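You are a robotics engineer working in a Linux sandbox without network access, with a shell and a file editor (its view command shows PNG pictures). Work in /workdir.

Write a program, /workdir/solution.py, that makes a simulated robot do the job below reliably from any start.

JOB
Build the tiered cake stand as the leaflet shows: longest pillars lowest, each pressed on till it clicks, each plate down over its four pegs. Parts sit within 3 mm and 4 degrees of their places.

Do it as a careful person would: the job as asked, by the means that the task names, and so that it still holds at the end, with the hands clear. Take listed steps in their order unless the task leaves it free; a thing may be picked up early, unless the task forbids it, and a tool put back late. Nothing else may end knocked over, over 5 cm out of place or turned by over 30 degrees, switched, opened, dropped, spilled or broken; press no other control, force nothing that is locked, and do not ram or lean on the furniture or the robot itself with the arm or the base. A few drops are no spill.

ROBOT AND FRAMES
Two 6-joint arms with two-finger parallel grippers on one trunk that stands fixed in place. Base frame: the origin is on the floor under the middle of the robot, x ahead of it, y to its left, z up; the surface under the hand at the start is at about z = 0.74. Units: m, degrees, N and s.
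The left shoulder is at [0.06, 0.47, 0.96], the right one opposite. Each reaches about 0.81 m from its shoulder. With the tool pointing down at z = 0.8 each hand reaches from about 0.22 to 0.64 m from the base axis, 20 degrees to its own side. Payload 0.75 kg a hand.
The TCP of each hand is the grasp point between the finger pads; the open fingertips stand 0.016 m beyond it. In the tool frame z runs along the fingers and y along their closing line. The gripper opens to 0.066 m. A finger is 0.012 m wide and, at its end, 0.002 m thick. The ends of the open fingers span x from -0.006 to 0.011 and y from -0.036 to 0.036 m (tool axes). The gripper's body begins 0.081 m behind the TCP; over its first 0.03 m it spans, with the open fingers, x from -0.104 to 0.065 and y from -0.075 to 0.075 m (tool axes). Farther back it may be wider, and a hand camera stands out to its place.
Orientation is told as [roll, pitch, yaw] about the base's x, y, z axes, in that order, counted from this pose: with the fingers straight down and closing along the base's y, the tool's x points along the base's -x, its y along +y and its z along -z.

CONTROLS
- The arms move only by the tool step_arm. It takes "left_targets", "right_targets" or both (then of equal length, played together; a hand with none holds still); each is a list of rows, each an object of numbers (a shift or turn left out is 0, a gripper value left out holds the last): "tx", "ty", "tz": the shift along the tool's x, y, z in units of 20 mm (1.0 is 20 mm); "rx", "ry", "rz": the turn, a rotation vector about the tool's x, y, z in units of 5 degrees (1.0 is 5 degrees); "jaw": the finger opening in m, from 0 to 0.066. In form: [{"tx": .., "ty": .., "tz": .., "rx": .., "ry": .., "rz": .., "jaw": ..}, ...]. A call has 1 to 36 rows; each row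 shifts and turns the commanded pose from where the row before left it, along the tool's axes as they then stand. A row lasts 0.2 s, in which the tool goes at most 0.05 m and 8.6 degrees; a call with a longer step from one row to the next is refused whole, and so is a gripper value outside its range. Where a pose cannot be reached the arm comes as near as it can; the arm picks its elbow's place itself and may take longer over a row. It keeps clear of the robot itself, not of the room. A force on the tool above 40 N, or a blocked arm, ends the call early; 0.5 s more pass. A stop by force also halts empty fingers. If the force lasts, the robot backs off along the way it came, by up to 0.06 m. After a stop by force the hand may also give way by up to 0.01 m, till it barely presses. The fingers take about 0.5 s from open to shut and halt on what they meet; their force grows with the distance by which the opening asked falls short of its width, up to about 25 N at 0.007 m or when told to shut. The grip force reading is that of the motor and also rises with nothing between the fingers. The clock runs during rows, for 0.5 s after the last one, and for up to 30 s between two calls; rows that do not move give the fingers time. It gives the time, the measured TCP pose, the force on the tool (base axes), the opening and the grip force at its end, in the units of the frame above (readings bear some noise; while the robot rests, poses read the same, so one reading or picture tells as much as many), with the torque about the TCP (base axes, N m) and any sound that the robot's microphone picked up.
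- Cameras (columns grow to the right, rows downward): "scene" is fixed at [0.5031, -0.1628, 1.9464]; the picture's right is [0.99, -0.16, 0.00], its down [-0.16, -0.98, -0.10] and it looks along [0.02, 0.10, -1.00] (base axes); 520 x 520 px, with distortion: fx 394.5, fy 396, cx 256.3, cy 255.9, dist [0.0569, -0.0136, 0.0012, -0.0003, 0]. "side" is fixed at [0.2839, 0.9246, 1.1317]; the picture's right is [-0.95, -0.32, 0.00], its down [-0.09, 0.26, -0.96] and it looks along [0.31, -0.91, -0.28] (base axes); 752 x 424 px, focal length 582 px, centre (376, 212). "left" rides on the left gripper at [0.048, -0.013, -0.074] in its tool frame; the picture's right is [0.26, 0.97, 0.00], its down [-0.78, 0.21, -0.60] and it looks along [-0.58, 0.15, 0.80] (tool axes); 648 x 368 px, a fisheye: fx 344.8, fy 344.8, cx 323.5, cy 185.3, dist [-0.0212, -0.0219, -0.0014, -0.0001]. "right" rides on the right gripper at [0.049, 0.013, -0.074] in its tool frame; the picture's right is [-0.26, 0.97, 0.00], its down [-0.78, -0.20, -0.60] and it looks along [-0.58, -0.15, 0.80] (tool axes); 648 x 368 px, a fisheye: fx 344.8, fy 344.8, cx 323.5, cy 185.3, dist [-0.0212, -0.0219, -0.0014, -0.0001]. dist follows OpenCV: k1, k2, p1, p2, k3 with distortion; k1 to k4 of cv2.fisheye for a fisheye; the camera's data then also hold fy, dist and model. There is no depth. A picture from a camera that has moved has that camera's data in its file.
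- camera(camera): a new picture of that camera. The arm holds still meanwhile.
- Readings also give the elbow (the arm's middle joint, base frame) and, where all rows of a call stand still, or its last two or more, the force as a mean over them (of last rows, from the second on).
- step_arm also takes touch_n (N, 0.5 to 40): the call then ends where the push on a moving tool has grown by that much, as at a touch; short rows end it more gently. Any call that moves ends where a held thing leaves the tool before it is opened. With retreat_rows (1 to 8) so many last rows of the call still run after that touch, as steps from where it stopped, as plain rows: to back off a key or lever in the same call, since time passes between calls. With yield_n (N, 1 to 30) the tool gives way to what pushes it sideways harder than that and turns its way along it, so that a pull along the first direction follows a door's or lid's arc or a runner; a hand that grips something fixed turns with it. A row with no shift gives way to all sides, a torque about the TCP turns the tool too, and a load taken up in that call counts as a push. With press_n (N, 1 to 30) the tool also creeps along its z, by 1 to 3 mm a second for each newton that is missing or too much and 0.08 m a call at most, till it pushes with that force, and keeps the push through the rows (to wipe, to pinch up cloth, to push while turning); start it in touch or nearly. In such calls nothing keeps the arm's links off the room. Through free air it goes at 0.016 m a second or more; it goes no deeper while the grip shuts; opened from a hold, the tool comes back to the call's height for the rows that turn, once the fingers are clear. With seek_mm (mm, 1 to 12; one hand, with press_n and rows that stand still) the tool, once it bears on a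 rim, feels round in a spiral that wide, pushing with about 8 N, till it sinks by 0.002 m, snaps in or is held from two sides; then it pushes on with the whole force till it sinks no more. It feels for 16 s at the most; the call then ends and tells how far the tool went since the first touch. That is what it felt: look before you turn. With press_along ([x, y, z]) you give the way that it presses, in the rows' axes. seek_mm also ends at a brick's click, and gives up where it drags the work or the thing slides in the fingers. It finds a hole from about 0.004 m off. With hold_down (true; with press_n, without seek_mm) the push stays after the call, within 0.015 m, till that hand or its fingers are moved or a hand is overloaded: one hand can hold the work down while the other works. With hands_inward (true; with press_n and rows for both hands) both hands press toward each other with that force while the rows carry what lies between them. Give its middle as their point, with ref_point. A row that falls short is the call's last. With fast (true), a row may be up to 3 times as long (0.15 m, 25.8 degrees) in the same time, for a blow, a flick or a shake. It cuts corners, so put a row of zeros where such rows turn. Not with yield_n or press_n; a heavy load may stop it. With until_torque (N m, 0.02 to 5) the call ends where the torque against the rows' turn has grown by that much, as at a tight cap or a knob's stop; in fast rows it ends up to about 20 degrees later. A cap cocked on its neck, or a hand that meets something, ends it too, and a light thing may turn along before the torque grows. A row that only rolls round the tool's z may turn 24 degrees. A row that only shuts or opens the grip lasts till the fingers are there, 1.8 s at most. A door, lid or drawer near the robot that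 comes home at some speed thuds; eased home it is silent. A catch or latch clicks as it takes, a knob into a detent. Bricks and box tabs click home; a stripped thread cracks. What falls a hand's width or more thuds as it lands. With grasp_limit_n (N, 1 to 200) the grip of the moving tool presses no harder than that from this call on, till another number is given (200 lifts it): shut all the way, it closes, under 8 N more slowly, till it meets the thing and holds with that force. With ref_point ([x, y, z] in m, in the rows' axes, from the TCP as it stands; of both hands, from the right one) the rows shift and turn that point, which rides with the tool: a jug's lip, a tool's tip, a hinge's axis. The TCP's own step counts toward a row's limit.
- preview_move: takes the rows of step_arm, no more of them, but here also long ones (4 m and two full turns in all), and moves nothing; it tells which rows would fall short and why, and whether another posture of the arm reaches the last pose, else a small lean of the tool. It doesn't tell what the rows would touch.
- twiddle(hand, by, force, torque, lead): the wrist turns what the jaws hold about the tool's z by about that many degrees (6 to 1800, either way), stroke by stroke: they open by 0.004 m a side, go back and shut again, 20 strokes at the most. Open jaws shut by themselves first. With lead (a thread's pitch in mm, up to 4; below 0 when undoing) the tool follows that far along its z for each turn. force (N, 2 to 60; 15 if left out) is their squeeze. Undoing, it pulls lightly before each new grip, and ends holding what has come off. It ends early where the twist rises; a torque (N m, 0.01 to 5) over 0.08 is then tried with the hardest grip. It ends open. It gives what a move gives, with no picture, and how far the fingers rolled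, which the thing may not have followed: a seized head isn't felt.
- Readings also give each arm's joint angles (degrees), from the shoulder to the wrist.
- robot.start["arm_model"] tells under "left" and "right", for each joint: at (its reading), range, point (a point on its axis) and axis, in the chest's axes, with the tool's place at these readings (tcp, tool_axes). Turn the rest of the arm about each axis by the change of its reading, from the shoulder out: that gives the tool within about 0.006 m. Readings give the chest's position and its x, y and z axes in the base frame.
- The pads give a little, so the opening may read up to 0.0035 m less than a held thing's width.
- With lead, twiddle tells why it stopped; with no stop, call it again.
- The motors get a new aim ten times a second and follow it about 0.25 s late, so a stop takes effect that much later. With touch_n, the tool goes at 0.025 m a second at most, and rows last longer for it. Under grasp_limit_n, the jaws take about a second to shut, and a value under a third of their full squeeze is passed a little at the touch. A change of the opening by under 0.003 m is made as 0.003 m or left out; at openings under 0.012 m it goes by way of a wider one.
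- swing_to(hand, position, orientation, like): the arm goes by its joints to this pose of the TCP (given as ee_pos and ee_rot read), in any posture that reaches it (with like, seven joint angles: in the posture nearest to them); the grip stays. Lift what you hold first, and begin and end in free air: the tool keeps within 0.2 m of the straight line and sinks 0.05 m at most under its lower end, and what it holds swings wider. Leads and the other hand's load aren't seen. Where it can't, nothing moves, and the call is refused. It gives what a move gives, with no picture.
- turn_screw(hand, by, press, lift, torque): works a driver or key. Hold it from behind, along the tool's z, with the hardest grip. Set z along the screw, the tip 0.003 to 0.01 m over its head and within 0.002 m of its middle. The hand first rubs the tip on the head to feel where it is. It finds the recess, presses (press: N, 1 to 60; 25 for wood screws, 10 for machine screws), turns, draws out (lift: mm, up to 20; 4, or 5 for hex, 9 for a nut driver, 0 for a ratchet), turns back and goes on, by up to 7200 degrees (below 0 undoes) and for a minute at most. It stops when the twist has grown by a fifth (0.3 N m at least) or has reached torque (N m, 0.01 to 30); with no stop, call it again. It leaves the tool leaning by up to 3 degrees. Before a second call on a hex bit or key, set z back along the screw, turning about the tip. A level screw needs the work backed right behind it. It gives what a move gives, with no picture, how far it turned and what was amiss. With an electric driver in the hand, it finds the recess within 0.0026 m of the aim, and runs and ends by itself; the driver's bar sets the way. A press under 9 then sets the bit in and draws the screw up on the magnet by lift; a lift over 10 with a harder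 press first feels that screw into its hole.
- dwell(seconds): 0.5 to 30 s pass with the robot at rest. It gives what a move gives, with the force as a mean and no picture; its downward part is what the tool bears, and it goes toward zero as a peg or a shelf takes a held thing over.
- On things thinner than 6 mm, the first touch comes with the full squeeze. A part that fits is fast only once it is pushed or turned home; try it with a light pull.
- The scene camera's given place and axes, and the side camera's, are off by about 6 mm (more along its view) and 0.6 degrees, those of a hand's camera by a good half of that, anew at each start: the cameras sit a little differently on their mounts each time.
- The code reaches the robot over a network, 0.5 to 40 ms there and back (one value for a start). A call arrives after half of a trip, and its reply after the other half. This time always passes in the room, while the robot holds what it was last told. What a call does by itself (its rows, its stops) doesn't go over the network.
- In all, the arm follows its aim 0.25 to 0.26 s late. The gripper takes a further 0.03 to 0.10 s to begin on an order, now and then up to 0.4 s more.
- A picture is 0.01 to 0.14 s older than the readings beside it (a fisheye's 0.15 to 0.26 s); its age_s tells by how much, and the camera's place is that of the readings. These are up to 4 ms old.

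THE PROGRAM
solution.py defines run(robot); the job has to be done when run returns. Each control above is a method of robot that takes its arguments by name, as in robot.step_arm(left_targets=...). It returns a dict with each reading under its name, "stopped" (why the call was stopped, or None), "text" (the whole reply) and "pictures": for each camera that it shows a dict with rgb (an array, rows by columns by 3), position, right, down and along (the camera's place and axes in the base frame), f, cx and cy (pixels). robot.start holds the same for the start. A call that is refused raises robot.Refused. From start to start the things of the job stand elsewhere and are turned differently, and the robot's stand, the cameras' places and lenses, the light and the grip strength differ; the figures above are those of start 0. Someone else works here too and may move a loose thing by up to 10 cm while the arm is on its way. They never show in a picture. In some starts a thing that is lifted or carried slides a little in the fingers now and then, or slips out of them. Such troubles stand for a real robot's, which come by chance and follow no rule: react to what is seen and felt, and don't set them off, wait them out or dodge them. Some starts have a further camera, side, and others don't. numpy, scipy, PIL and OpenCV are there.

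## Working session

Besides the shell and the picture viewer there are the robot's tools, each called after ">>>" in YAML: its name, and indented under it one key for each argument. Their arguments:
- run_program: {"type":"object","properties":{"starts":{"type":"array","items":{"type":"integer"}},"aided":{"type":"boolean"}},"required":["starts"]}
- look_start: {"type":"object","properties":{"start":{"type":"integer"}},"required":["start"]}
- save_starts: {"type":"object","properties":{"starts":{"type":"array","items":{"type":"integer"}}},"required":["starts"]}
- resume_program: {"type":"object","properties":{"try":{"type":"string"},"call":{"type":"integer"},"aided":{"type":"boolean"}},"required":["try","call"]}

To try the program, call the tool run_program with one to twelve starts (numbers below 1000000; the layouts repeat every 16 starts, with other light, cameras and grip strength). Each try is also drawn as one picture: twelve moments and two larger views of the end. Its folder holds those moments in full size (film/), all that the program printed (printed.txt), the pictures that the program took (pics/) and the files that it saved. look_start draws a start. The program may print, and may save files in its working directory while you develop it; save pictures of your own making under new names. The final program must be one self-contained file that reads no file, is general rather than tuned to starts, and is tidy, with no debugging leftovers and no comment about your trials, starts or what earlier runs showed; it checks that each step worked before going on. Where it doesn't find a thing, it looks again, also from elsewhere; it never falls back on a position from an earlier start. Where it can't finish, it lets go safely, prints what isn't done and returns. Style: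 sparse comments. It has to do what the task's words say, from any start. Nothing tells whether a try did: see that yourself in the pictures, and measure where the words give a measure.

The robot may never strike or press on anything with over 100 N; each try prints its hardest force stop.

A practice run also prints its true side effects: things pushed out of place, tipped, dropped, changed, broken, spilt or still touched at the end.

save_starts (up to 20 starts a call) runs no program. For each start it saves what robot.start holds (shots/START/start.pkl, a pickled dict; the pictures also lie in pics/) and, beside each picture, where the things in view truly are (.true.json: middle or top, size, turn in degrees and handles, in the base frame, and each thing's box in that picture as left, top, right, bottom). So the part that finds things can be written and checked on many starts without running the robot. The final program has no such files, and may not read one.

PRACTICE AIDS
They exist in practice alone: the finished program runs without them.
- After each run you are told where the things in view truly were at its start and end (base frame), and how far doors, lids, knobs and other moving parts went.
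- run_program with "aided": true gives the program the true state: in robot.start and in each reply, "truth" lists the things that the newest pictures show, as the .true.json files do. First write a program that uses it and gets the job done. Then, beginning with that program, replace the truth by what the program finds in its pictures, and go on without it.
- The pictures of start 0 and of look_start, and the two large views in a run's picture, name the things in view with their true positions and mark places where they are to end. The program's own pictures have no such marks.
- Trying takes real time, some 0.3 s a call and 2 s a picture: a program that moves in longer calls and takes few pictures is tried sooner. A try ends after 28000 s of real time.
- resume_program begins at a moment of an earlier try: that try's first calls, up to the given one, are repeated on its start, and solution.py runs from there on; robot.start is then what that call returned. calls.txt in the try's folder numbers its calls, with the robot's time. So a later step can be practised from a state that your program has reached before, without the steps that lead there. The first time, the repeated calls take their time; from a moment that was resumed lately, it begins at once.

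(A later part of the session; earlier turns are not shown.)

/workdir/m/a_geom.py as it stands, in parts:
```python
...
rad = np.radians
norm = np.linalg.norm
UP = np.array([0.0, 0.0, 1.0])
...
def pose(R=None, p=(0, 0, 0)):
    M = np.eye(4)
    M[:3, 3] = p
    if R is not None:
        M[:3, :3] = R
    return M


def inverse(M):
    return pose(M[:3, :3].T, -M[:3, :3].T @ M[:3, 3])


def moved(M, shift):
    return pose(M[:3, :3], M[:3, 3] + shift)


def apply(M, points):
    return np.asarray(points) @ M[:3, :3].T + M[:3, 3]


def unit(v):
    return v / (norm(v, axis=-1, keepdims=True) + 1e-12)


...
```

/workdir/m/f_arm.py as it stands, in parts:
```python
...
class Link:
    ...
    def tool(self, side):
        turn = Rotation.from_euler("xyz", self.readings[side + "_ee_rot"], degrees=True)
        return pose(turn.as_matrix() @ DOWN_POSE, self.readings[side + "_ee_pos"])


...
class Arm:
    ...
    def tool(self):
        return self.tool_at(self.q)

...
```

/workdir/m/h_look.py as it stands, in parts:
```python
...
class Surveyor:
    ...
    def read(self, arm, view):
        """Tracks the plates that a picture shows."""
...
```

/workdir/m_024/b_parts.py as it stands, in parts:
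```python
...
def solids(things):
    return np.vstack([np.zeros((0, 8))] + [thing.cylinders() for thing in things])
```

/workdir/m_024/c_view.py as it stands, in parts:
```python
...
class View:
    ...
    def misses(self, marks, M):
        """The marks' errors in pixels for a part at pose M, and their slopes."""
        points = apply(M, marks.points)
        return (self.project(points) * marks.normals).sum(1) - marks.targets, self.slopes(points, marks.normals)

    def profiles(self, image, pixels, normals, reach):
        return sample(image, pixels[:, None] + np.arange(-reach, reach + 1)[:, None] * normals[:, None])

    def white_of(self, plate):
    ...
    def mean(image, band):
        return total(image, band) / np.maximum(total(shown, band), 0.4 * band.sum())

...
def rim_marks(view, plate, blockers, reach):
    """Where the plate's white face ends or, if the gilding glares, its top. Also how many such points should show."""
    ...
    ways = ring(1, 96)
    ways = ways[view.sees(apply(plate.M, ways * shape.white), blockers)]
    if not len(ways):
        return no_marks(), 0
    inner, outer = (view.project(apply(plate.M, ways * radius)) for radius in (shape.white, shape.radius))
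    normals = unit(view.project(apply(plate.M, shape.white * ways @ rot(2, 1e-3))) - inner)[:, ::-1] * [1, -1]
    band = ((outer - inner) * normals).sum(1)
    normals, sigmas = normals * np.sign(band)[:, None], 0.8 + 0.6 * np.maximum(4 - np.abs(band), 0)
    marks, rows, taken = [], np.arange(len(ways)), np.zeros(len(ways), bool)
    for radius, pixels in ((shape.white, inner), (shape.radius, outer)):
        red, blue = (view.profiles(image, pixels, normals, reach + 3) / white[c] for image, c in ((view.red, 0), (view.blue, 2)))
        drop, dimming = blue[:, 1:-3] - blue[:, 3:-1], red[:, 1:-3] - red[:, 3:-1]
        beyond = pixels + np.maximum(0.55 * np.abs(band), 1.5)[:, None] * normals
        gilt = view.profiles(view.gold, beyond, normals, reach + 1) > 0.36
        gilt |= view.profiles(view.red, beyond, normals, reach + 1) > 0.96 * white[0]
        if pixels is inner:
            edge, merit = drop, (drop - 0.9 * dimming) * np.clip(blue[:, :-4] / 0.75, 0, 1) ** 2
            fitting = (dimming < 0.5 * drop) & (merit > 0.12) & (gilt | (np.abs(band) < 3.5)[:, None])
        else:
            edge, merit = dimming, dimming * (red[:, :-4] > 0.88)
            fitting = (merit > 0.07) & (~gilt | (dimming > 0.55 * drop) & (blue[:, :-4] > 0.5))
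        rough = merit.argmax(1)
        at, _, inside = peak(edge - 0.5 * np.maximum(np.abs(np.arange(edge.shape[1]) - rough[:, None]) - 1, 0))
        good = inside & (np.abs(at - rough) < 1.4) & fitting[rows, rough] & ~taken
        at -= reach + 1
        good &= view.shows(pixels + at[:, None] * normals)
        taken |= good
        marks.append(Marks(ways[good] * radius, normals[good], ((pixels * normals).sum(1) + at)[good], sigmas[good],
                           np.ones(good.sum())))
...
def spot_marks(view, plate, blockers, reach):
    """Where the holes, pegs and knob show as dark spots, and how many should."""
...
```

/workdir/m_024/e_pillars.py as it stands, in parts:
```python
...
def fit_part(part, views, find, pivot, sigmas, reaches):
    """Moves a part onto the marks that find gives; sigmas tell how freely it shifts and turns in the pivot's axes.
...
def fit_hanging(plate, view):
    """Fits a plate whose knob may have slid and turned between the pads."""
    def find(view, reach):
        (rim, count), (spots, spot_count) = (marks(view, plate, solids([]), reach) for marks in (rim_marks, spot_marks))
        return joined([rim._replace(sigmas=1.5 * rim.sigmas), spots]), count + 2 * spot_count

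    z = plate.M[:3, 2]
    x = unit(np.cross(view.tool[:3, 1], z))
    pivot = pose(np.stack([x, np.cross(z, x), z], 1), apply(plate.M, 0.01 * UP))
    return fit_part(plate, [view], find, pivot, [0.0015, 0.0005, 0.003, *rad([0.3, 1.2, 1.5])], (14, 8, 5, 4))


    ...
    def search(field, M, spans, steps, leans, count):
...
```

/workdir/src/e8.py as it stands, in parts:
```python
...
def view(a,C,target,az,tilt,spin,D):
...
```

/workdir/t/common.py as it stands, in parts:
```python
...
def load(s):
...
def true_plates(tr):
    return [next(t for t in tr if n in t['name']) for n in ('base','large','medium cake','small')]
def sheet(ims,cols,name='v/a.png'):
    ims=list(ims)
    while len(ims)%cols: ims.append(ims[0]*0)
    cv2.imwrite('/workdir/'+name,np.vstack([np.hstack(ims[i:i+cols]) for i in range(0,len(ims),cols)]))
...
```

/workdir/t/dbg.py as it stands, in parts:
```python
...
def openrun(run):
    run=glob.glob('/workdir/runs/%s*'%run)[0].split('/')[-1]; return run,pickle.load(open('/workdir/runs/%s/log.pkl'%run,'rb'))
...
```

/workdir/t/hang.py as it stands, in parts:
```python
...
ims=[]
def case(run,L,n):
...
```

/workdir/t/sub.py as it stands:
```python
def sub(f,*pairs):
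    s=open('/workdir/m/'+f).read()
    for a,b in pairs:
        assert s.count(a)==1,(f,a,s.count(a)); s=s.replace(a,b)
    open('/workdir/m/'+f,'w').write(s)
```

View /workdir/v/a.png

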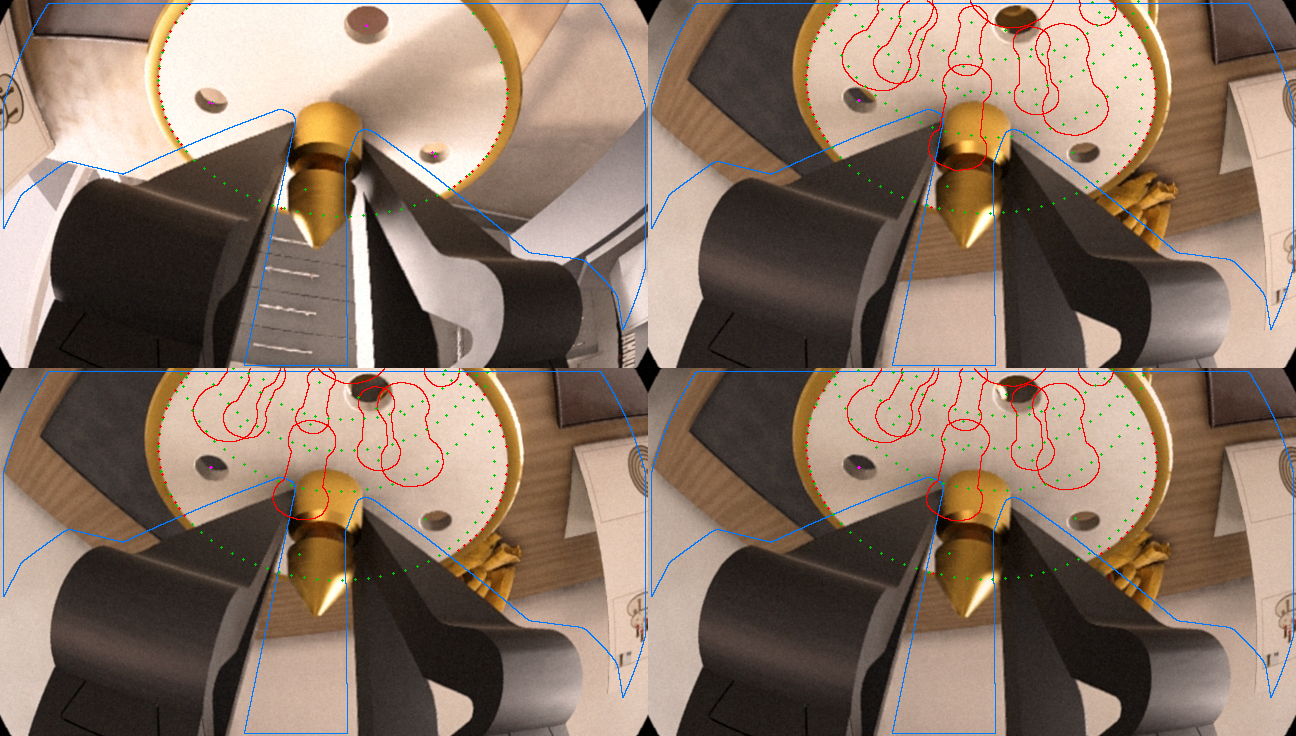

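```bash
cd /workdir && cat > t/hang2.py <<'E'
import sys
args=sys.argv[1:]; sys.argv=sys.argv[:1]+['x:0']
exec(open('/workdir/t/hang.py').read().split("show=[")[0])
for tag in args:
    run,n=tag.split(':'); run,L=openrun(run); b,arm,plate,v=case(run,L,int(n))
    for stage in (0,1):
        for reach in (14,5):
            rim,c=rim_marks(v,plate,solids([]),reach); e,_=v.misses(rim,plate.M)
            out=norm(rim.points,axis=1)>plate.shape.white+0.001
            print(tag,stage,reach,'inner',(-e[~out]).round().astype(int),'outer',(-e[out]).round().astype(int))
        sp,sc=spot_marks(v,plate,solids([]),8); print('  spots',(-v.misses(sp,plate.M)[0]).round(1),sp.sigmas.round(1))
        fit_hanging(plate,v)
    ims.append(cv2.resize(v.rgb[:250,100:560,::-1],None,fx=2,fy=2))
sheet(ims,2)
E
python3 t/hang2.py 031_start62:471 031_start62:474
```

```text
031_start62:471 0 14 inner [ 1  1  1  1  1  1  1  1  2  1  1  0  0  1  0  0  0  0  0  0  0  0  0  0 -1  1  1  1  1  1  1  1  1  1] outer [  7 -14]
031_start62:471 0 5 inner [ 1  1  1  1  1  1  1  1  2  1  1  0  0  1  0  0  0  0  0  0  0  0  0  0 -1  1  1  1  1  1  1  1  1  1] outer []
  spots [-3.2  1.9 -3.2  4.3 -2.3 -0.8] [0.8 0.8 1.6 1.6 0.9 0.9]
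031_start62:471 1 14 inner [0 0 0 0 0 0 0 0 0 0 0 0 0 0 0 0 0 0 0 0 0 0 0 0 0 0 0 0 0 0 0 0 0 0] outer [  6 -14 -14]
031_start62:471 1 5 inner [0 0 0 0 0 0 0 0 0 0 0 0 0 0 0 0 0 0 0 0 0 0 0 0 0 0 0 0 0 0 0 0 0 0] outer []
  spots [-2.1  0.  -3.1  3.8  0.  -1.2] [0.8 0.8 1.7 1.7 0.9 0.9]
031_start62:474 0 14 inner [-3 -3 -3 -3 -3 -3 -3 -3 -1  2 -1 -1 -2 -2 -2 -3 -3 -3 -3 -3] outer [ 11  -7  -7  -7  -7  -7  -7  -8   5  -8  -8   6  -9  -9   8  -9 -10 -10 -10 -10 -11]
031_start62:474 0 5 inner [-3 -3 -3 -3 -3 -3 -3 -3 -1  2 -1 -1 -2 -2 -2 -3 -3 -3 -3 -3] outer [5]
  spots [ 2.5 -1.9  6.3 -1.   7.1 -7.4] [0.8 0.8 0.8 0.8 0.9 0.9]
031_start62:474 1 14 inner [ 0  0  0  0  0  0  0  0  1 11  7  2  2  1  1  1  1  0  0  0  0] outer [ 0  0  0  0  0  0 13  0  0  0  0  0 -1 -1 -2 -2 -3 -3]
031_start62:474 1 5 inner [0 0 0 0 0 0 0 0 1 2 2 1 1 1 1 0 0 0 0] outer [ 0  0  0  0  0  0  0  0  0  0  0  0  0 -1 -1 -2 -2 -3 -3]
  spots [ 1.4 -0.  11.2 -8.4] [0.8 0.8 0.9 0.9]
```

View /workdir/v/a.png

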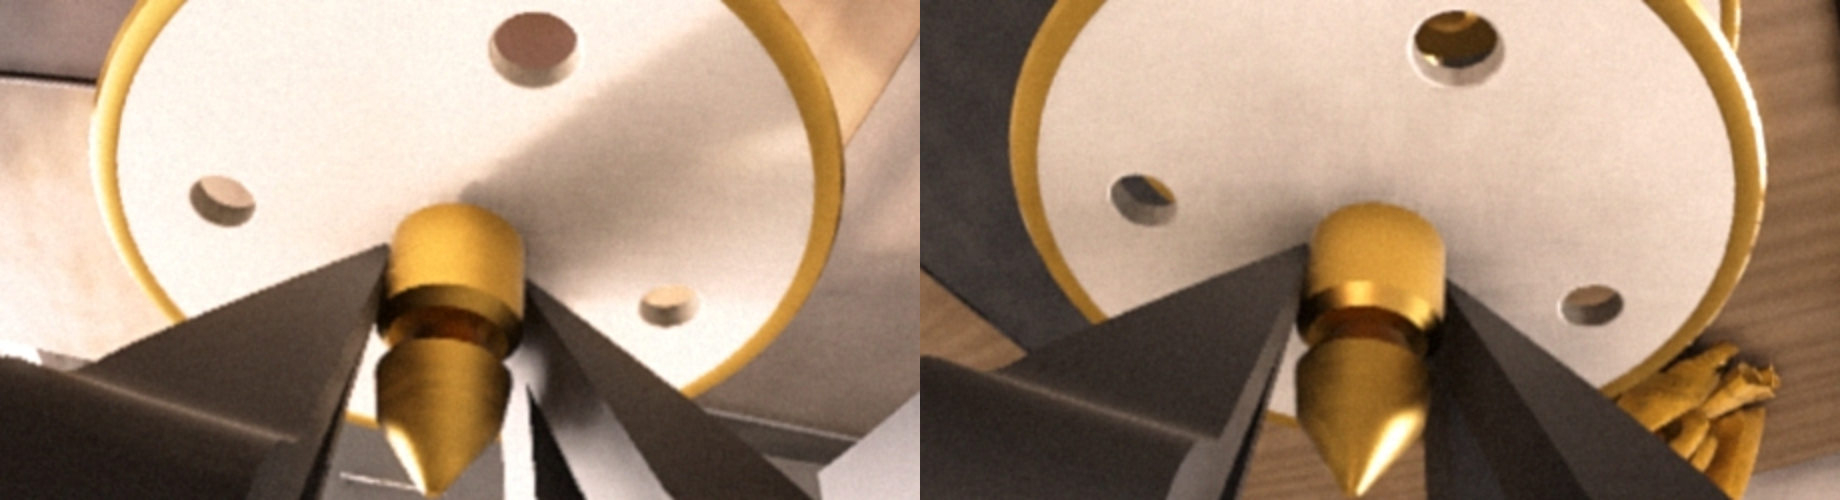

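```bash
cd /workdir && cat > t/x.py <<'E'
import sys
sys.argv=sys.argv[:1]+['x:0']
exec(open('/workdir/t/hang.py').read().split("show=[")[0])
run,L=openrun('031_start62'); b,arm,plate,v=case(run,L,474)
print(v.white_of(plate))
np.set_printoptions(linewidth=200)
for y in (30,80,120):
    x=np.arange(485,530,2); 
    for im in (v.red,v.green,v.blue): print(im[y,x].round().astype(int))
    print(v.gold[y,x].round(1))
E
python3 t/x.py
```

```text
[235.  208.  187.5]
[247 181 146 155 161 169 182 195 208 235 255 255 219 170 169 166 161 158 159 156 156 155 153]
[221 144 101 107 112 119 130 140 154 203 252 252 193 128 125 125 120 118 118 116 116 115 114]
[197 104  43  41  42  45  48  57  77 154 240 244 169  87  84  87  84  82  85  83  85  85  82]
[0.  0.2 0.6 0.7 0.7 0.7 0.7 0.7 0.5 0.7 0.6 0.6 0.5 0.2 0.2 0.2 0.2 0.2 0.1 0.2 0.1 0.1 0.1]
[249 245 248 248 248 251 250 246 246 246 230 144 146 158 168 178 192 240 254 195 143 146 145]
[224 220 222 222 221 224 224 224 221 221 201 105 101 108 116 125 141 213 250 169 106 108 107]
[207 201 204 205 204 207 204 203 205 204 174  56  39  42  46  48  70 174 226 131  70  74  74]
[0.  0.  0.  0.  0.  0.  0.  0.  0.  0.  0.1 0.4 0.7 0.6 0.6 0.7 0.5 0.7 0.6 0.3 0.2 0.2 0.2]
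[235 239 239 239 238 239 242 243 241 199 141 146 158 164 173 201 191 142 139 139 136 133 133]
[209 212 213 211 211 212 217 218 216 167 101 101 112 115 123 150 147 103 103 103 100  97  97]
[191 193 193 193 193 193 198 199 194 136  49  36  43  46  52  86  98  69  71  72  71  67  67]
[0.  0.  0.  0.  0.  0.  0.  0.  0.  0.1 0.5 0.7 0.7 0.6 0.6 0.4 0.2 0.2 0.2 0.2 0.1 0.2 0.2]
```

```bash
cd /workdir && cat t/replay.py t/common.py | head -90; ls runs | tr '\n' ' '; nproc
```

```text
exec(open('/workdir/t/dbg.py').read())
V='-v' in sys.argv; OLD='-o' in sys.argv
def replay(run,L,hook):
    held={int(l.split()[1]) for l in open('/workdir/runs/%s/log.txt'%run) if l.split()[:1]==['held']}
    snaps=[t for t in L['snaps'] if t['kind']=='look']; x=P=prev=None
    for st in snaps:
        n=st['n']+1
        if n>len(L['calls']) or L['calls'][n-1]['name']!='camera': continue
        b=state(run,L,n-1,'look'); K=b.tracker
        if x is not None and not OLD:
            K.x,K.P=x.copy(),P.copy()
            for p,d0 in zip(b.plates,prev['plates']):
                w=K._plate(p); grow=np.diag(st['P'])[w]-np.diag(prev['P'])[w]
                if (grow[2]>1e-6) or p.placed!=d0['placed'] or grow[0]>2e-5:
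                    below=b.plates[p.level-1] if p.level and p.M[2,3]>0.8 and (p.placed or grow[0]<2e-5) else None
                    s=np.sqrt(np.diag(st['P'])[w]); M=p.M
                    if below: M=moved(M,(K.x[K._plate(below)]-st['x'][K._plate(below)])[:3]); s=[0.001,0,0.0002,rad(0.1),0,rad(1)] if p.placed else [0.0015,0,0.003,rad(2),0,rad(1.5)]
                    K.expect(p,M,s[0],s[2],s[3],s[5],below)
                elif p is b.world.top and grow[5]>1e-6: K.loosen(p,0.0012,rad(0.8))
                elif grow[5]>3e-4: K.loosen(p,0.002,rad(2))
            for p in b.plates: K._place(p)
        pc=pic(run,L,n); side=list(L['calls'][n-1]['r']['pictures'])[0]; b.link.robot.camera=lambda camera:dict(pictures={camera:pc}); arm=[a for a in b.arms if a.side==side][0]
        v=b.look(arm); x,P,prev=K.x,K.P,st; hook(b,arm,v,n,n in held)
if __name__=='__main__':
  allE=[]
  for pat in [a for a in sys.argv[1:] if a[0]!='-']:
   for d in sorted(glob.glob('/workdir/runs/%s*'%pat)):
    run,L=openrun(d.split('/')[-1]); E=[]; F=[0,0]
    def hook(b,arm,v,n,held):
        top=b.world.top
        for ok in v.shown.values():
            if ok is not None: F[int(ok)]+=1
        if not held: return
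        arm.part.M=arm.carried; s=fit_held(arm.part,v); p=arm.part; T=L['calls'][n-1]['r'].get('truth',[])
        tp=[t for t in T if ('base','large','medium cake')[top.level] in t['name']]; c=apply(p.M,UP*(p.body+0.008)/2)
        if not tp or s<0.25: return
        tq=min((t for t in T if 'pillar' in t['name']),key=lambda t:norm(c-t['centre'])); dy=(np.degrees(np.arctan2(top.M[1,0],top.M[0,0]))-tp[0]['yaw']+45)%90-45
        e=(c-top.M[:3,3]-np.array(tq['centre'])+np.r_[tp[0]['centre'][:2],(0.758,0.837,0.902)[top.level]])*1e3
        e[:2]-=rad(dy)*np.cross(UP,c-top.M[:3,3])[:2]*1e3; E.append((n,*e,dy))
        if V and norm(e[:2])>2: print(n,e.round(1),'%.1f'%dy,v.shown[top])
    replay(run,L,hook); E=np.array(E); r=norm(E[:,1:3],axis=1); allE.append(E)
    print(run,len(E),'mean',E[:,1:].mean(0).round(1),'sd',E[:,1:].std(0).round(1),'r50/90/max',np.percentile(r,[50,90,100]).round(1),'F/T',F,flush=True)
import pickle,glob,sys,time,os
for f in sorted(glob.glob('/workdir/m/*.py')): exec(compile(open(f).read(),f,'exec'))
np.set_printoptions(precision=3,suppress=True,linewidth=220)
def rp(r,h): return pose(Rotation.from_euler('xyz',r[h+'_ee_rot'],degrees=True).as_matrix()@DOWN_POSE,r[h+'_ee_pos'])
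def load(s):
    L=pickle.load(open(glob.glob('/workdir/runs/01[12]_start%d/log.pkl'%s)[0],'rb')); st=L[0]['r']
    mounts={h:inverse(rp(st,h))@camera_pose(st['pictures'][h]) for h in SIDES}
    views=[]; truth={}
    for l in L:
        for t in l['r'].get('truth',[]): truth[(t['name'],tuple(np.round(t['centre'],2)))]=t
        if l['name']!='camera': continue
        h=list(l['r']['pictures'])[0]; v=View(l['r']['pictures'][h]); v.tag=l['tag']
        if h=='scene': scene=v; tr=l['r']['truth']; continue
        q0=rad(l['last'][h+'_joint angles'])[[0,1,3,4,5,6]]
        v.side=h; v.q=min(postures(h,v.M@inverse(mounts[h])),key=lambda q:np.abs(q-q0).sum()); v.jaw=l['last'][h+'_opening']; v.load=0.
        views.append(v)
    return mounts,scene,views,tr
def true_plates(tr):
    return [next(t for t in tr if n in t['name']) for n in ('base','large','medium cake','small')]
def sheet(ims,cols,name='v/a.png'):
    ims=list(ims)
    while len(ims)%cols: ims.append(ims[0]*0)
    cv2.imwrite('/workdir/'+name,np.vstack([np.hstack(ims[i:i+cols]) for i in range(0,len(ims),cols)]))
def calibrate(s,log=False):
    mounts,scene,views,tr=load(s); K=Tracker(mounts); TP=true_plates(tr)
    for p,t in zip(K.plates,TP):
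        z=TABLE+(0.018 if p.level==0 else 0.014)
        f=find_discs(scene,p.shape,z,[0.55,0],0.6)
        if log: print(p.shape.name,[(round(float(a),2),(b[:2]-t['centre'][:2]).round(3)) for a,b in f])
        K.expect(p,pose(p=f[0][1]),0.015,0.002,rad(0.15),1.0)
    for v in views:
        K.begin(v); v.res=[]
        for p in sorted(K.plates,key=lambda p:norm(v.project(p.M[:3,3])-[324,130])):
            v.note=None; ok=K.track(v,p,solids([o for o in K.plates if o is not p]))
            if ok is not None: v.res.append((ok,v.note))
        v.slack=K.x[K._arm(v.side)][K.SLACK].copy()
        if log: print(v.tag,[(int(a),)+tuple(map(float,b or ())) for a,b in v.res],(v.slack[:3]*1e3).round(1))
    return K,scene,views,tr
def cached(s):
    mounts,scene,views,tr=load(s); c=pickle.load(open('/workdir/t/cache/%d.pkl'%s,'rb'))
    K=Tracker(mounts); K.x,K.P=c['x'],c['P']
    for p in K.plates: K._place(p); p.turn_known=True
    for v,o in zip(views,c['views']):
        v.M,v.tool,v.ws=o['M'],o['tool'],o['ws']; v.free=np.unpackbits(o['free']).reshape(v.free.shape)
    return K,scene,views,tr
def zone(K,h):
    c=K.plates[1].M[:3,3] if h=='right' else (K.plates[2].M[:3,3]+K.plates[3].M[:3,3])/2
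    return (c[:2]+[-0.32,-0.3],c[:2]+[0.08,0.2]) if h=='right' else (c[:2]+[-0.27,-0.27],c[:2]+[0.15,0.22])
002_start10 003_start0 004_start4 005_start14 005_start9 006_start9 007_start9 008_start9 009_start9 010_start9 011_start16 011_start17 011_start18 011_start19 011_start20 011_start21 011_start22 011_start23 012_start24 012_start25 012_start26 012_start27 012_start28 012_start29 012_start30 012_start31 013_start25 014_start25 015_start25 016_start25 017_start25 018_start25 019_start16 019_start17 019_start18 019_start19 020_start32 020_start33 020_start34 021_start42 021_start49 022_start36 022_start45 022_start50 023_start37 023_start38 023_start39 023_start45 024_start40 024_start43 024_start44 024_start46 024_start47 025_start46 026_start46 027_start40 028_start40 029_start40 030_start40 031_start41 031_start48 031_start51 031_start52 031_start55 031_start58 031_start59 031_start61 031_start62 031_start66 2
```

```bash
cd /workdir && cp -r m m_031 && time python3 t/replay.py 031_start41 031_start48 031_start51 031_start62 031_start66 031_start59 > /tmp/before.txt; cat /tmp/before.txt
python3 - <<'E'
exec(open('/workdir/t/sub.py').read())
sub('c_view.py',
("""    marks, rows, taken = [], np.arange(len(ways)), np.zeros(len(ways), bool)
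""","""    marks, rows, taken = [], np.arange(len(ways)), np.zeros(len(ways), bool)
    side_shows = (ways @ apply(inverse(plate.M), view.eye) > shape.radius)[:, None]
"""),
("""        gilt = view.profiles(view.gold, beyond, normals, reach + 1) > 0.36
        gilt |= view.profiles(view.red, beyond, normals, reach + 1) > 0.96 * white[0]
""","""        golden = view.profiles(view.gold, beyond, normals, reach + 1) > 0.36
        gilt = golden | (view.profiles(view.red, beyond, normals, reach + 1) > 0.96 * white[0])
"""),
("""            fitting = (dimming < 0.5 * drop) & (merit > 0.12) & (gilt | (np.abs(band) < 3.5)[:, None])
""","""            fitting = (dimming < 0.5 * drop) & (gilt | (np.abs(band) < 3.5)[:, None]) | golden & ~side_shows
            fitting &= merit > 0.12
"""),
("""(~gilt | (dimming > 0.55 * drop) & (blue[:, :-4] > 0.5))""","""(~gilt | side_shows & (dimming > 0.55 * drop) & (blue[:, :-4] > 0.5))"""))
E
python3 t/replay.py 031_start41 031_start48 031_start51 031_start62 031_start66 031_start59
```

```text
031_start41 24 mean [-0.3 -0.4  0.5  0.4] sd [0.7 0.8 0.9 0.4] r50/90/max [0.9 1.7 2.5] F/T [3, 69]
031_start48 24 mean [-0.9 -0.1  0.1  0.2] sd [0.6 0.8 0.7 0.4] r50/90/max [1.2 1.9 2.7] F/T [13, 89]
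031_start51 24 mean [-0.3 -0.1  0.2  0.6] sd [0.7 1.  0.7 0.4] r50/90/max [1.  1.7 2.8] F/T [3, 78]
031_start62 24 mean [-0.1  0.1  0.4  0.3] sd [0.5 0.6 0.7 0.3] r50/90/max [0.7 1.2 1.4] F/T [2, 71]
031_start66 24 mean [-0.2 -0.4  0.2 -0.1] sd [0.6 0.9 0.8 0.3] r50/90/max [1.1 2.  2.3] F/T [3, 76]
031_start59 24 mean [-0.7 -0.3  0.3 -0.3] sd [0.7 0.6 0.6 0.4] r50/90/max [1.1 1.6 2.2] F/T [7, 66]
031_start41 24 mean [-0.3 -0.4  0.5  0.4] sd [0.7 0.7 0.9 0.4] r50/90/max [0.9 1.7 2.5] F/T [3, 69]
031_start48 24 mean [-0.9 -0.1  0.2  0.2] sd [0.6 0.8 0.7 0.4] r50/90/max [1.2 1.8 2.6] F/T [4, 99]
031_start51 24 mean [-0.3 -0.   0.1  0.6] sd [0.7 0.8 0.6 0.4] r50/90/max [1.1 1.5 2. ] F/T [2, 79]
031_start62 24 mean [-0.1  0.1  0.4  0.3] sd [0.5 0.6 0.6 0.3] r50/90/max [0.7 1.2 1.5] F/T [0, 72]
031_start66 24 mean [-0.2 -0.4  0.1 -0.1] sd [0.7 1.  0.8 0.3] r50/90/max [1.1 2.  2.1] F/T [2, 77]
031_start59 24 mean [-0.7 -0.   0.3 -0.3] sd [0.6 0.6 0.6 0.5] r50/90/max [1.  1.6 2.1] F/T [2, 71]
real	1m43.935s
user	1m40.134s
sys	0m0.784s
```

```bash
cd /workdir && python3 t/hang.py > /tmp/h0.txt; python3 - <<'E'
exec(open('/workdir/t/sub.py').read())
sub('e_pillars.py',
("""    z = plate.M[:3, 2]
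    x = unit(np.cross(view.tool[:3, 1], z))
    pivot = pose(np.stack([x, np.cross(z, x), z], 1), apply(plate.M, 0.01 * UP))
    return fit_part(plate, [view], find, pivot, [0.0015, 0.0005, 0.003, *rad([0.3, 1.2, 1.5])], (14, 8, 5, 4))
""","""    first, fits, z = plate.M, [], plate.M[:3, 2]
    x = unit(np.cross(view.tool[:3, 1], z))
    pivot = pose(np.stack([x, np.cross(z, x), z], 1), apply(first, 0.01 * UP))
    for slide in (0, 0.003, -0.003, 0.006, 0.009, 0.012, 0.015, -0.007, -0.011):
        plate.M = moved(first, -slide * UP)
        share = fit_part(plate, [view], find, pivot, [0.0012, 0.0005, 0.002, *rad([0.3, 1.2, 1.5])], (10, 7, 5, 4))
        fits.append((share - 6 * abs(slide), share, plate.M))
    _, share, plate.M = max(fits, key=lambda fit: fit[0])
    return share
"""))
E
time python3 t/hang.py > /tmp/h1.txt; paste -d'\n' /tmp/h0.txt /tmp/h1.txt | python3 -c "
import sys,re,numpy as np
L=sys.stdin.read().splitlines(); S=[]
for a,b in zip(L[::2],L[1::2]):
    f=lambda l:np.array(re.search(r'err \[(.*)\]',l).group(1).split(),float)
    S.append((float(a.split()[2]),float(b.split()[2])))
    if np.abs(f(a)-f(b)).max()>0.8 or S[-1][1]<0.45: print(a);print(b);print()
print(len(S),np.mean(S,0))
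"
```

```text
023_start37:364 2 0.52 28 28 4 4 [0.  0.3 2. ] [ 0.1  0.1 -0.5] tilt 0.4 1 err [ 5.4 -1.8  4.6]
023_start37:364 2 0.57 22 29 5 5 [ 0.7 -0.6  0.7] [ 0.3 -0.2  0.3] tilt 0.5 1 err [ 6.  -2.7  3.3]

023_start39:552 3 0.38 20 44 2 2 [-0.2  0.2 -0.2] [0.1 0.  0.5] tilt 0.5 0 err [-2.7 -1.5  1. ]
023_start39:552 3 0.38 20 44 2 2 [-0.2  0.2 -0.2] [0.1 0.  0.5] tilt 0.5 0 err [-2.7 -1.5  1. ]

023_start45:233 1 0.35 9 20 2 2 [-0.1  0.1 -0. ] [ 0.1 -0.2  0.2] tilt 0.1 0 err [1.3 1.9 0.2]
023_start45:233 1 0.35 9 20 2 2 [-0.1  0.1 -0. ] [ 0.1 -0.2  0.2] tilt 0.1 0 err [1.4 1.9 0.2]

023_start45:236 1 0.26 6 20 2 2 [-0.1  0.1 -0.8] [ 0. -0.  0.] tilt 0.2 0 err [ 1.9  1.3 -0.4]
023_start45:236 1 0.26 6 20 2 2 [-0.1  0.1 -0.6] [0. 0. 0.] tilt 0.2 0 err [ 1.9  1.3 -0.3]

023_start45:366 2 0.36 37 63 2 6 [ 0.3  0.7 -0.5] [ 0.1 -0.2 -0.4] tilt 0.4 0 err [ 1.4 -0.2 -0.9]
023_start45:366 2 0.35 36 63 2 6 [ 0.3  0.8 -0.4] [ 0.2 -0.2 -0.4] tilt 0.4 0 err [ 1.4 -0.2 -0.8]

023_start45:369 2 0.35 43 63 3 6 [-0.   1.1 -0.6] [ 0.3  0.3 -0.4] tilt 0.2 0 err [ 0.1  0.9 -1.6]
023_start45:369 2 0.35 43 63 3 6 [ 0.1  1.  -0.7] [ 0.2  0.2 -0.3] tilt 0.3 0 err [ 0.2  0.8 -1.6]

023_start45:522 3 0.56 57 76 2 4 [ 0.5 -1.3 -0.2] [-0.3  0.5  0.1] tilt 0.9 0 err [ 2.  -0.5 -0.9]
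023_start45:522 3 0.64 55 74 3 4 [ 1.2 -0.2  0.6] [-0.2  0.2  0.1] tilt 0.6 0 err [ 2.6  0.6 -0.2]

023_start45:525 3 0.30 47 74 2 4 [ 1.8 -0.9 -1.3] [-1.   0.2 -0.4] tilt 0.2 1 err [ 2.  -2.4 -0.3]
023_start45:525 3 0.41 41 71 1 4 [ 0.6 -0.4 -2. ] [-1.5 -0.   0.3] tilt 0.7 1 err [ 0.9 -1.9 -1.1]

024_start40:289 2 0.44 23 46 3 5 [-0.5  0.   0.6] [ 0.1 -0.   0.5] tilt 0.6 1 err [ 5.4 -3.4 -0.5]
024_start40:289 2 0.44 23 46 3 5 [-0.4  0.   0.5] [ 0.1 -0.   0.5] tilt 0.6 1 err [ 5.4 -3.4 -0.5]

88 [0.67886364 0.68715909]Traceback (most recent call last):
  File "/workdir/t/hang.py", line 15, in <module>
    for l in open(d+'/log.txt'):
             ~~~~^^^^^^^^^^^^^^
FileNotFoundError: [Errno 2] No such file or directory: '/workdir/runs/025_start46/log.txt'
Traceback (most recent call last):
  File "/workdir/t/hang.py", line 15, in <module>
    for l in open(d+'/log.txt'):
             ~~~~^^^^^^^^^^^^^^
FileNotFoundError: [Errno 2] No such file or directory: '/workdir/runs/025_start46/log.txt'

real	0m46.906s
user	0m45.503s
sys	0m0.285s
```

```bash
cd /workdir && R=031 python3 t/hang.py | grep -E "start48|start62|start41" | cut -c1-140; python3 t/hang.py 023_start45:236 023_start45:525 023_start45:369 023_start39:552 2>/dev/null >/dev/null; R=023 python3 t/hang.py 023_start45:236 023_start45:525 023_start45:369 023_start39:552
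```

```text
031_start41:153 1 0.69 28 34 4 4 [0.  0.8 0.6] [ 0.2 -0.1  0.1] tilt 0.4 0 err [-1.3  0.9  1.2]
031_start41:156 1 0.81 34 34 4 4 [0.4 0.5 0.2] [ 0.1 -0.   0.3] tilt 0.4 0 err [-2.1  0.1  1.1]
031_start41:277 2 0.70 34 34 5 5 [1.  0.1 1.6] [-0.5 -0.3  0.7] tilt 0.2 0 err [-3.7  0.2  3.7]
031_start41:280 2 0.75 33 34 5 5 [0.9 0.3 0.4] [ 0.  -0.3 -1.4] tilt 0.6 1 err [-2.5  0.4  1.6]
031_start41:291 2 0.75 35 35 5 5 [0.9 0.9 0.2] [ 1.1 -0.3 -1.5] tilt 1.2 2 err [-2.9  1.3  3.7]
031_start41:438 3 0.72 43 49 3 3 [-0.3 -0.5 -0.4] [-0.1  0.2 -0.2] tilt 0.2 0 err [-2.3 -1.8  2.9]
031_start41:441 3 0.69 42 49 3 3 [ 0.6 -1.  -0.3] [ 0.   0.1 -0.2] tilt 1.0 1 err [-0.9 -1.1  2.8]
031_start48:250 1 0.64 28 31 2 3 [-0.5  0.6  0.4] [0.1 0.3 0.5] tilt 0.2 0 err [1.6 2.4 3.6]
031_start48:253 1 0.79 33 33 2 2 [  0.2   0.5 -11.8] [-0.1  0.2  0.9] tilt 0.5 0 err [1.5 2.7 1.8]
031_start48:263 1 0.79 33 33 2 2 [  0.1   0.2 -11.3] [0.  0.1 0.4] tilt 0.6 1 err [1.7 2.8 3.1]
031_start48:271 1 0.79 32 33 2 2 [  0.1   0.1 -11.5] [-0.2  0.1  0.5] tilt 0.9 1 err [1.8 2.5 3.7]
031_start48:281 1 0.79 33 33 2 2 [  0.3   0.4 -11.3] [ 0.3 -0.   0.5] tilt 0.6 1 err [1.9 2.1 2.5]
031_start48:294 1 0.79 33 33 2 2 [  0.2   0.3 -10.9] [0.4 0.  0.5] tilt 0.5 0 err [2.  1.9 2.1]
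031_start48:311 1 0.79 34 34 2 2 [-0.1  0.5 -9.8] [0.3 0.3 0.5] tilt 0.3 0 err [2.4 2.7 1. ]
031_start48:324 1 0.77 33 33 2 2 [ 0.5 -0.3 -9. ] [-0.3 -0.4  1.1] tilt 1.1 2 err [2.1 2.3 4.1]
031_start48:466 2 0.72 41 45 4 5 [-0.   0.3  0.6] [-0.1 -0.1  0.8] tilt 0.2 0 err [2.  2.4 1.4]
031_start48:469 2 0.73 43 45 4 5 [-0.1  0.5  0.3] [-0.1 -0.   0.7] tilt 0.8 1 err [1.3 1.7 2. ]
031_start48:603 3 0.65 48 57 3 4 [-1.2 -0.4 -0. ] [ 0.1  0.2 -0.3] tilt 0.5 0 err [2.3 1.3 0.6]
031_start48:633 3 0.68 50 58 3 4 [-0.   0.1 -0.3] [ 0.   0.  -0.1] tilt 0.3 0 err [2.1 1.7 0.1]
031_start48:636 3 0.72 50 57 3 4 [-0.4  0.6 -0.5] [-0.   0.1  0.2] tilt 0.4 0 err [2.3 1.2 0.5]
031_start62:190 1 0.74 24 24 2 2 [ 0.2  0.1 -0. ] [ 0.1 -0.1 -0.4] tilt 0.4 1 err [2.9 2.  0.5]
031_start62:193 1 0.72 25 25 2 2 [-0.1  0.1 -0. ] [0.1 0.1 0.1] tilt 0.6 0 err [0.9 1.4 0.1]
031_start62:343 2 0.76 40 40 4 4 [ 0.3 -0.2 -0.4] [ 0.3 -0.  -0.5] tilt 0.4 0 err [-0.3  2.1  0.1]
031_start62:346 2 0.79 39 39 4 4 [ 0.1 -0.4  0.2] [ 0.1  0.  -0.1] tilt 0.5 1 err [0.8 1.7 0.6]
031_start62:471 3 0.62 39 49 3 4 [0.2 0.1 0.5] [ 0.2 -0.   0.5] tilt 0.2 0 err [-0.2  2.3  0.6]
031_start62:474 3 0.64 39 49 3 4 [-0.1  1.4 -0.1] [ 0.   0.1 -0.1] tilt 1.1 1 err [2.  1.3 0.4]
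031_start62:487 3 0.64 40 49 3 4 [-0.4  1.5  0.3] [ 0.   0.1 -0.2] tilt 0.4 0 err [1.3 1.5 0.1]
031_start62:500 3 0.64 41 49 3 4 [-0.4  1.6  0.3] [-0.1  0.1 -0.2] tilt 0.3 1 err [1.5 1.8 0.1]
031_start62:510 3 0.64 41 49 3 4 [-0.3  1.7  0.1] [-0.   0.1 -0.2] tilt 0.3 0 err [ 1.6  1.3 -0.4]
031_start62:519 3 0.66 41 49 3 4 [-0.4  1.6  0.2] [-0.3  0.1 -0.2] tilt 0.3 0 err [1.2 1.5 0.2]
031_start62:532 3 0.64 40 49 3 4 [-0.2  1.7  0.5] [-0.4  0.1 -0.2] tilt 0.4 0 err [ 1.5  1.3 -0. ]
031_start62:543 3 0.64 40 49 3 4 [-0.4  1.7  0.3] [-0.6  0.2 -0.3] tilt 0.4 1 err [1.7 1.8 0.5]
031_start62:556 3 0.63 41 49 3 4 [-0.3  1.6  0.2] [-0.5  0.1 -0.2] tilt 0.5 1 err [ 1.8  1.7 -0.5]
023_start39:552 3 0.38 20 44 2 2 [-0.2  0.2 -0.2] [0.1 0.  0.5] tilt 0.5 0 err [-2.7 -1.5  1. ]
023_start45:236 1 0.26 6 20 2 2 [-0.1  0.1 -0.6] [0. 0. 0.] tilt 0.2 0 err [ 1.9  1.3 -0.3]
023_start45:369 2 0.35 43 63 3 6 [ 0.1  1.  -0.7] [ 0.2  0.2 -0.3] tilt 0.3 0 err [ 0.2  0.8 -1.6]
023_start45:525 3 0.41 41 71 1 4 [ 0.6 -0.4 -2. ] [-1.5 -0.   0.3] tilt 0.7 1 err [ 0.9 -1.9 -1.1]
```

View /workdir/v/a.png

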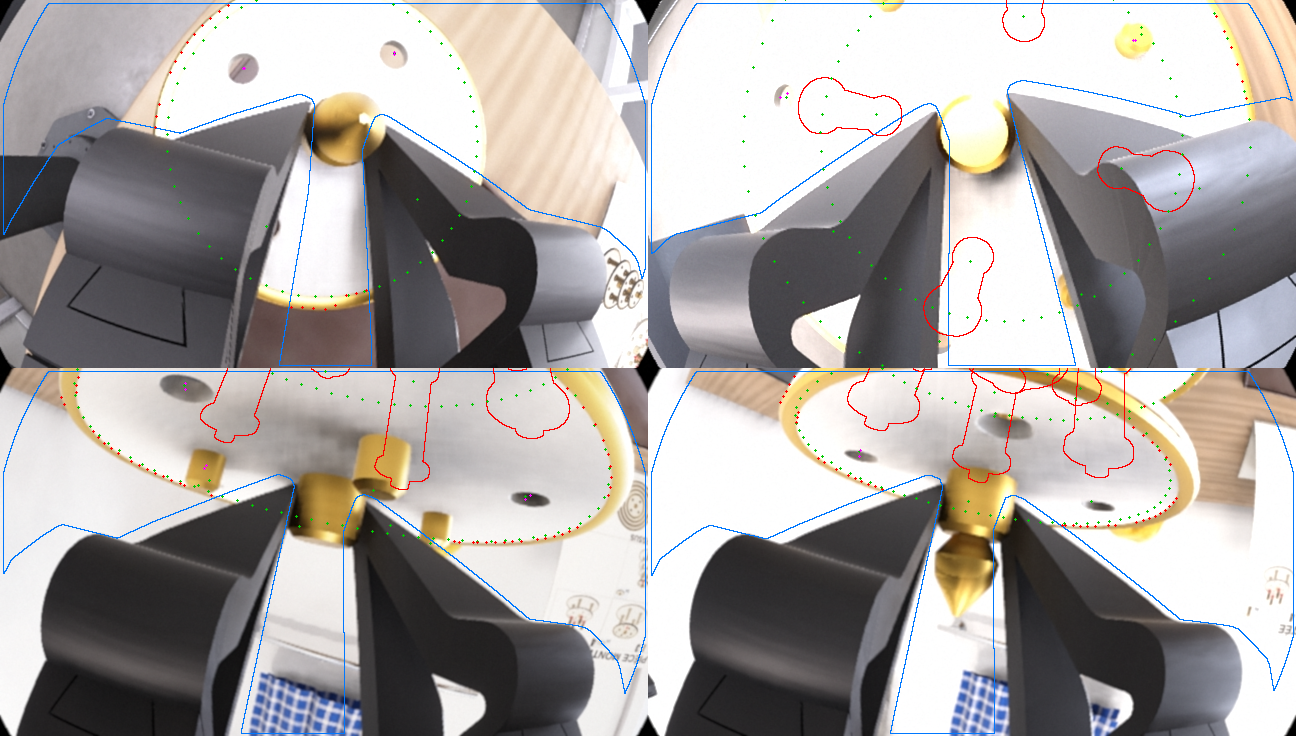

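```bash
cd /workdir && cat > t/x.py <<'E'
exec(open('/workdir/t/common.py').read())
for s in range(16,32):
    L=pickle.load(open(glob.glob('/workdir/runs/01[12]_start%d/log.pkl'%s)[0],'rb'))
    T={}
    for l in L:
        for t in l['r'].get('truth',[]):
            if 'pillar' not in t['name']: T[t['name']]=t
    P=np.array([t['centre'] for t in true_plates(list(T.values()))])
    if s==16: print([t for t in T.values() if 'plate' not in t['name']])
    print(s,'bound %.3f %.3f'%(P[2:,0].max()+0.11,P[0,1]+0.1),[(t['name'][:14],t['centre'],t.get('size'),t.get('yaw')) for t in T.values() if 'leaf' in t['name']])
E
python3 t/x.py
```

```text
[{'name': 'cake stand base', 'centre': [0.552, -0.077, 0.754], 'size': [0.24, 0.24, 0.028], 'yaw': -91.0, 'tilt': 0, 'foot_top_z': [0.74, 0.768]}]
16 bound 0.741 0.023 []
17 bound 0.648 0.052 []
18 bound 0.775 0.123 []
19 bound 0.692 0.130 []
20 bound 0.676 0.123 []
21 bound 0.616 0.095 []
22 bound 0.786 0.072 []
23 bound 0.723 0.121 []
24 bound 0.791 0.027 []
25 bound 0.690 0.068 []
26 bound 0.824 0.033 []
27 bound 0.722 0.143 []
28 bound 0.718 0.095 []
29 bound 0.824 0.016 []
30 bound 0.689 0.149 []
31 bound 0.680 0.051 []
```

```bash
cd /workdir && cat t/dry.py | head -60; (time python3 t/dry.py 16 17 18 19 20 21 22 23 24 25 26 27 28 29 30 31 > /tmp/dry0.txt) 2>&1 | grep real; tail -32 /tmp/dry0.txt | cut -c1-220
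```

```text
exec(open('/workdir/t/common.py').read())
class FakeArm(Arm):
    def __init__(s,K,side): s.tracker=K; s.side=side; s.part=None
class Dry(Builder):
    def __init__(s,n):
        K,scene,views,tr=cached(n); P=pickle.load(open('/workdir/t/cache/p%d.pkl'%n,'rb')); s.tracker=K; s.plates=K.plates; W=s.world=World(K.plates)
        W.loose=[Pillar(*a) for h in P for a in P[h]]; s.arms=[FakeArm(K,h) for h in SIDES]; s.stale=[]; s.drags=0; s.out=[]
        mids={p:find_discs(scene,p.shape,TABLE+(0.013 if p.level else 0.018),[0.55,0],0.6)[0][1] for p in K.plates}
        scene.M=moved(scene.M,np.mean([p.M[:3,3]-m for p,m in mids.items()],0)); W.table=Table(scene,K.plates)
        W.find_bounds(); W.site=W.best_site()
    def tag(s,P):
        h=inverse(P.part.M)@P.pick.M
        return '%s%d%s%s/%.1f%s'%(P.arm.side[0],P.part.tier,'S' if P.part.standing else 'L','E' if abs(h[2,1])>.7 else '%.0f'%np.degrees(np.arccos(-h[2,2])),P.cost,('sq' if s.world.squeeze else '')+('~' if not P.part.standing and abs(h[2,1])<.7 and abs(P.pick.M[2,1])>0.1 else ''))
    def stage(s,P): s.out.append('(%s)'%s.tag(P)); P.part.moves+=1; P.part.M=P.rest
    def take(s,P): s.out.append(s.tag(P)); s.world.loose.remove(P.part)
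    def set_pillar(s,arm): s.world.top.filled.add(s.world.next_peg(arm))
    def drag_base(s):
        b=s.plates[0]; sh=(s.world.site-b.M[:3,3])*[1,1,0]; sh/=np.ceil(norm(sh)/0.055); s.drags+=1
        P=cheapest([s.world.drag_plan(a,sh) for a in s.arms],NO_PLAN); s.out.append('drag%.0f/%.1f'%(1e3*norm(sh),P.cost))
        if P.part: b.M=moved(b.M,sh)
    def accept(s,p): return False
    def mount_plate(s,p):
        W=s.world
        for W.squeeze in (0,0.002,0.004):
            P=cheapest([W.plate_plan(a,p) for a in s.arms],NO_PLAN)
            if P.part: break
        s.out.append('%sP%.0f/%.1f%s |'%(P.arm.side[0],np.degrees(np.arccos(-P.pick.M[2,2])),P.cost,'sq' if W.squeeze else '') if P.part else '[XP] |'); p.M=W.homes(p)[0]; p.placed=True
if __name__=='__main__':
  for n in map(int,sys.argv[1:]):
    d=Dry(n); t0=time.time(); worst=0
    try:
        for _ in range(40):
            if d.world.spare: t1=time.time(); d.step(); worst=max(worst,time.time()-t1)
    except Trouble as t: d.out.append('TROUBLE %s'%t)
    print(n%16,'%.0fs(%.0f)'%(time.time()-t0,worst),' '.join(d.out),flush=True)
real	4m41.590s
0 20s(5) (l2LE/3.8) (l2L90/1.8) drag46/0.8 r0S50/0.3 r0S50/0.1 (r0L90/2.5) r0L50/0.2 (r0L105/2.8) r0L55/0.6 rP20/0.4 | r1S50/0.1 r1S50/0.1 r1L50/1.3 r1L50/0.8 lP40/1.9 | l2L50/0.4 l2L50/1.1 l2L50/1.0 l2L60/0.7 lP45/1.0 |
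1 22s(5) r0S50/0.2 r0L50/0.2 r0L50/0.3 (r0L60/2.7) r0L50/0.1 rP20/0.4 | r1S50/0.1 r1S50/0.1 (r1L60/1.5) r1L50/0.1 (r1L60/1.7) r1L50/0.2 lP35/1.0 | l2L50/0.3 l2S45/1.5 l2L70/1.2 l2L60/1.6 lP35/0.9 |
2 6s(2) (r2L75/4.2) drag40/1.4 drag40/1.1 r0S50/0.6 r0L50/2.0 (r0L105/2.6) r0L50/0.4 TROUBLE no long pillar is to be found
3 20s(3) r0S50/0.5 r0S50/0.2 r0S50/0.1 r0L50/0.3 rP25/0.6 | r1S50/0.2 r1L60/1.1 (r1L75/1.5) r1L50/0.2 (r1L120/1.7) r1L50/0.1 lP20/0.4 | l2L50/0.3 l2L60/1.2 l2S45/0.7 (l2L75/1.6) l2L50/0.2 lP20/0.4 |
4 19s(5) r0S50/0.9 r0L50/0.2 r0L55/0.7 r0L60/2.5 rP25/0.6 | r1S50/0.2 r1L55/0.8 r1L50/0.9 (r1L120/1.5) r1L50/0.1 lP25/0.6 | l2L50/0.4 l2L50/0.4 l2S45/0.9 (l2L60/1.6) l2L50/0.3 lP25/0.6 |
5 16s(3) (l2LE/2.7) r0S50/0.2 r0S50/0.1 r0L50/0.2 (r0L75/2.6) r0L50/0.3 rP20/0.4 | r1S50/0.1 r1L50/0.3 r1L50/0.4 r1L50/0.6 lP30/0.7 | l2L50/0.6 l2S45/1.0 l2L55/1.8 l2L55/1.3 lP30/0.7 |
6 24s(6) drag45/1.5 r0S50/0.7 r0S50/0.3 (r0L105/2.7) r0L50/0.3 (r0L105/2.7) r0L50/0.2 rP25/0.6 | r1S50/0.1 r1S50/0.1 r1S50/0.1 r1L50/0.2 lP40/1.7 | l2S45/1.4 l2L70/2.0 (l2L90/2.4) l2L55/0.9 (l2L90/2.1) l2L50/0.3 lP45/1.0
7 14s(3) drag30/1.0 drag30/0.9 r0S50/0.7 r0S50/0.2 r0L50/0.4 (r0L120/2.6) r0L50/0.2 rP25/0.6 | r1S50/0.2 r1L50/0.4 r1L50/0.4 r1L50/0.5 lP40/1.4 | l2S45/0.7 l2L50/0.9 l2L60/0.9 l2S45/0.7 lP35/0.8 |
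8 12s(3) drag20/1.6 r0S50/0.2 r0S50/0.1 r0L50/0.2 r0L50/0.5 rP20/0.4 | r1S50/0.2 r1L50/0.2 r1L60/0.5 r1L65/0.8 lP40/1.6 | l2L50/0.4 l2S45/1.7 l2S45/1.0 (l2L105/3.1) l2L50/0.3 lP45/1.1 |
9 3s(2) (l2L90/0.7) r0S50/0.3 r0S50/0.1 r0S50/0.1 TROUBLE no long pillar is to be found
10 18s(5) (l2L135/5.1~) drag47/1.6 r0S50/0.7 r0S50/0.2 (r0L105/2.5) r0L50/0.4 (r0L105/2.1) r0L50/0.2 rP25/0.7 | r1S50/0.2 r1L50/0.2 r1L50/0.7 r1L65/0.9 lP50/2.3 | l2L60/1.2 l2S45/2.2 (l2L90/3.3) l2L50/1.3 (l2L105/2.9) l2
11 16s(3) drag42/0.8 r0S50/0.6 r0S50/0.1 r0L55/2.7 (r0L105/2.2) r0L50/0.2 rP25/0.6 | r1S50/0.2 r1S50/0.1 r1L50/0.1 r1L50/0.2 lP25/0.7 | l2L50/0.3 l2S45/1.4 l2S45/0.8 l2S45/0.8 lP30/0.7 |
12 11s(2) drag21/0.6 r0S50/0.6 r0S50/0.1 r0L50/0.2 r0L55/2.6~ rP25/0.6 | r1S50/0.2 r1L50/0.2 r1L50/0.7 (r1L60/1.6) r1L50/0.2 lP40/1.5 | l2L55/1.0 l2L65/1.6 l2L50/1.0 l2L65/1.4 lP40/0.9 |
13 13s(3) (l2LE/5.5) drag37/1.7 drag37/1.5 r0S50/0.7 r0S50/0.1 r0L50/0.3 (r0L75/2.3) r0L50/0.3 rP30/0.7 | r1S50/0.2 r1L60/0.8 r1L55/1.3 (r1L120/1.6) r1L50/0.2 lP50/2.7 | l2L60/1.5 l2S50/3.5 l2S50/3.2 (l2L90/2.2) l2L50/0.
14 15s(3) drag21/0.6 r0S50/0.6 r0S50/0.2 r0L50/0.7 (r0L75/2.7) r0L50/0.2 rP25/0.6 | r1S50/0.2 r1S50/0.1 r1S50/0.1 (r1L60/1.5) r1L50/0.1 lP20/0.4 | l2L50/0.4 l2L50/0.3 l2L50/0.3 l2L70/1.2 lP20/0.4 |
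15 18s(4) r0S50/0.3 r0S50/0.1 r0L50/0.2 (r0L60/2.8) r0L50/0.1 rP20/0.4 | r1S50/0.1 r1S50/0.1 r1L50/0.2 (r1L60/1.6) r1L50/0.1 lP40/1.6 | l2L50/0.4 l2L55/1.5 l2S45/1.5 l2S45/0.8 lP45/1.0 |
```

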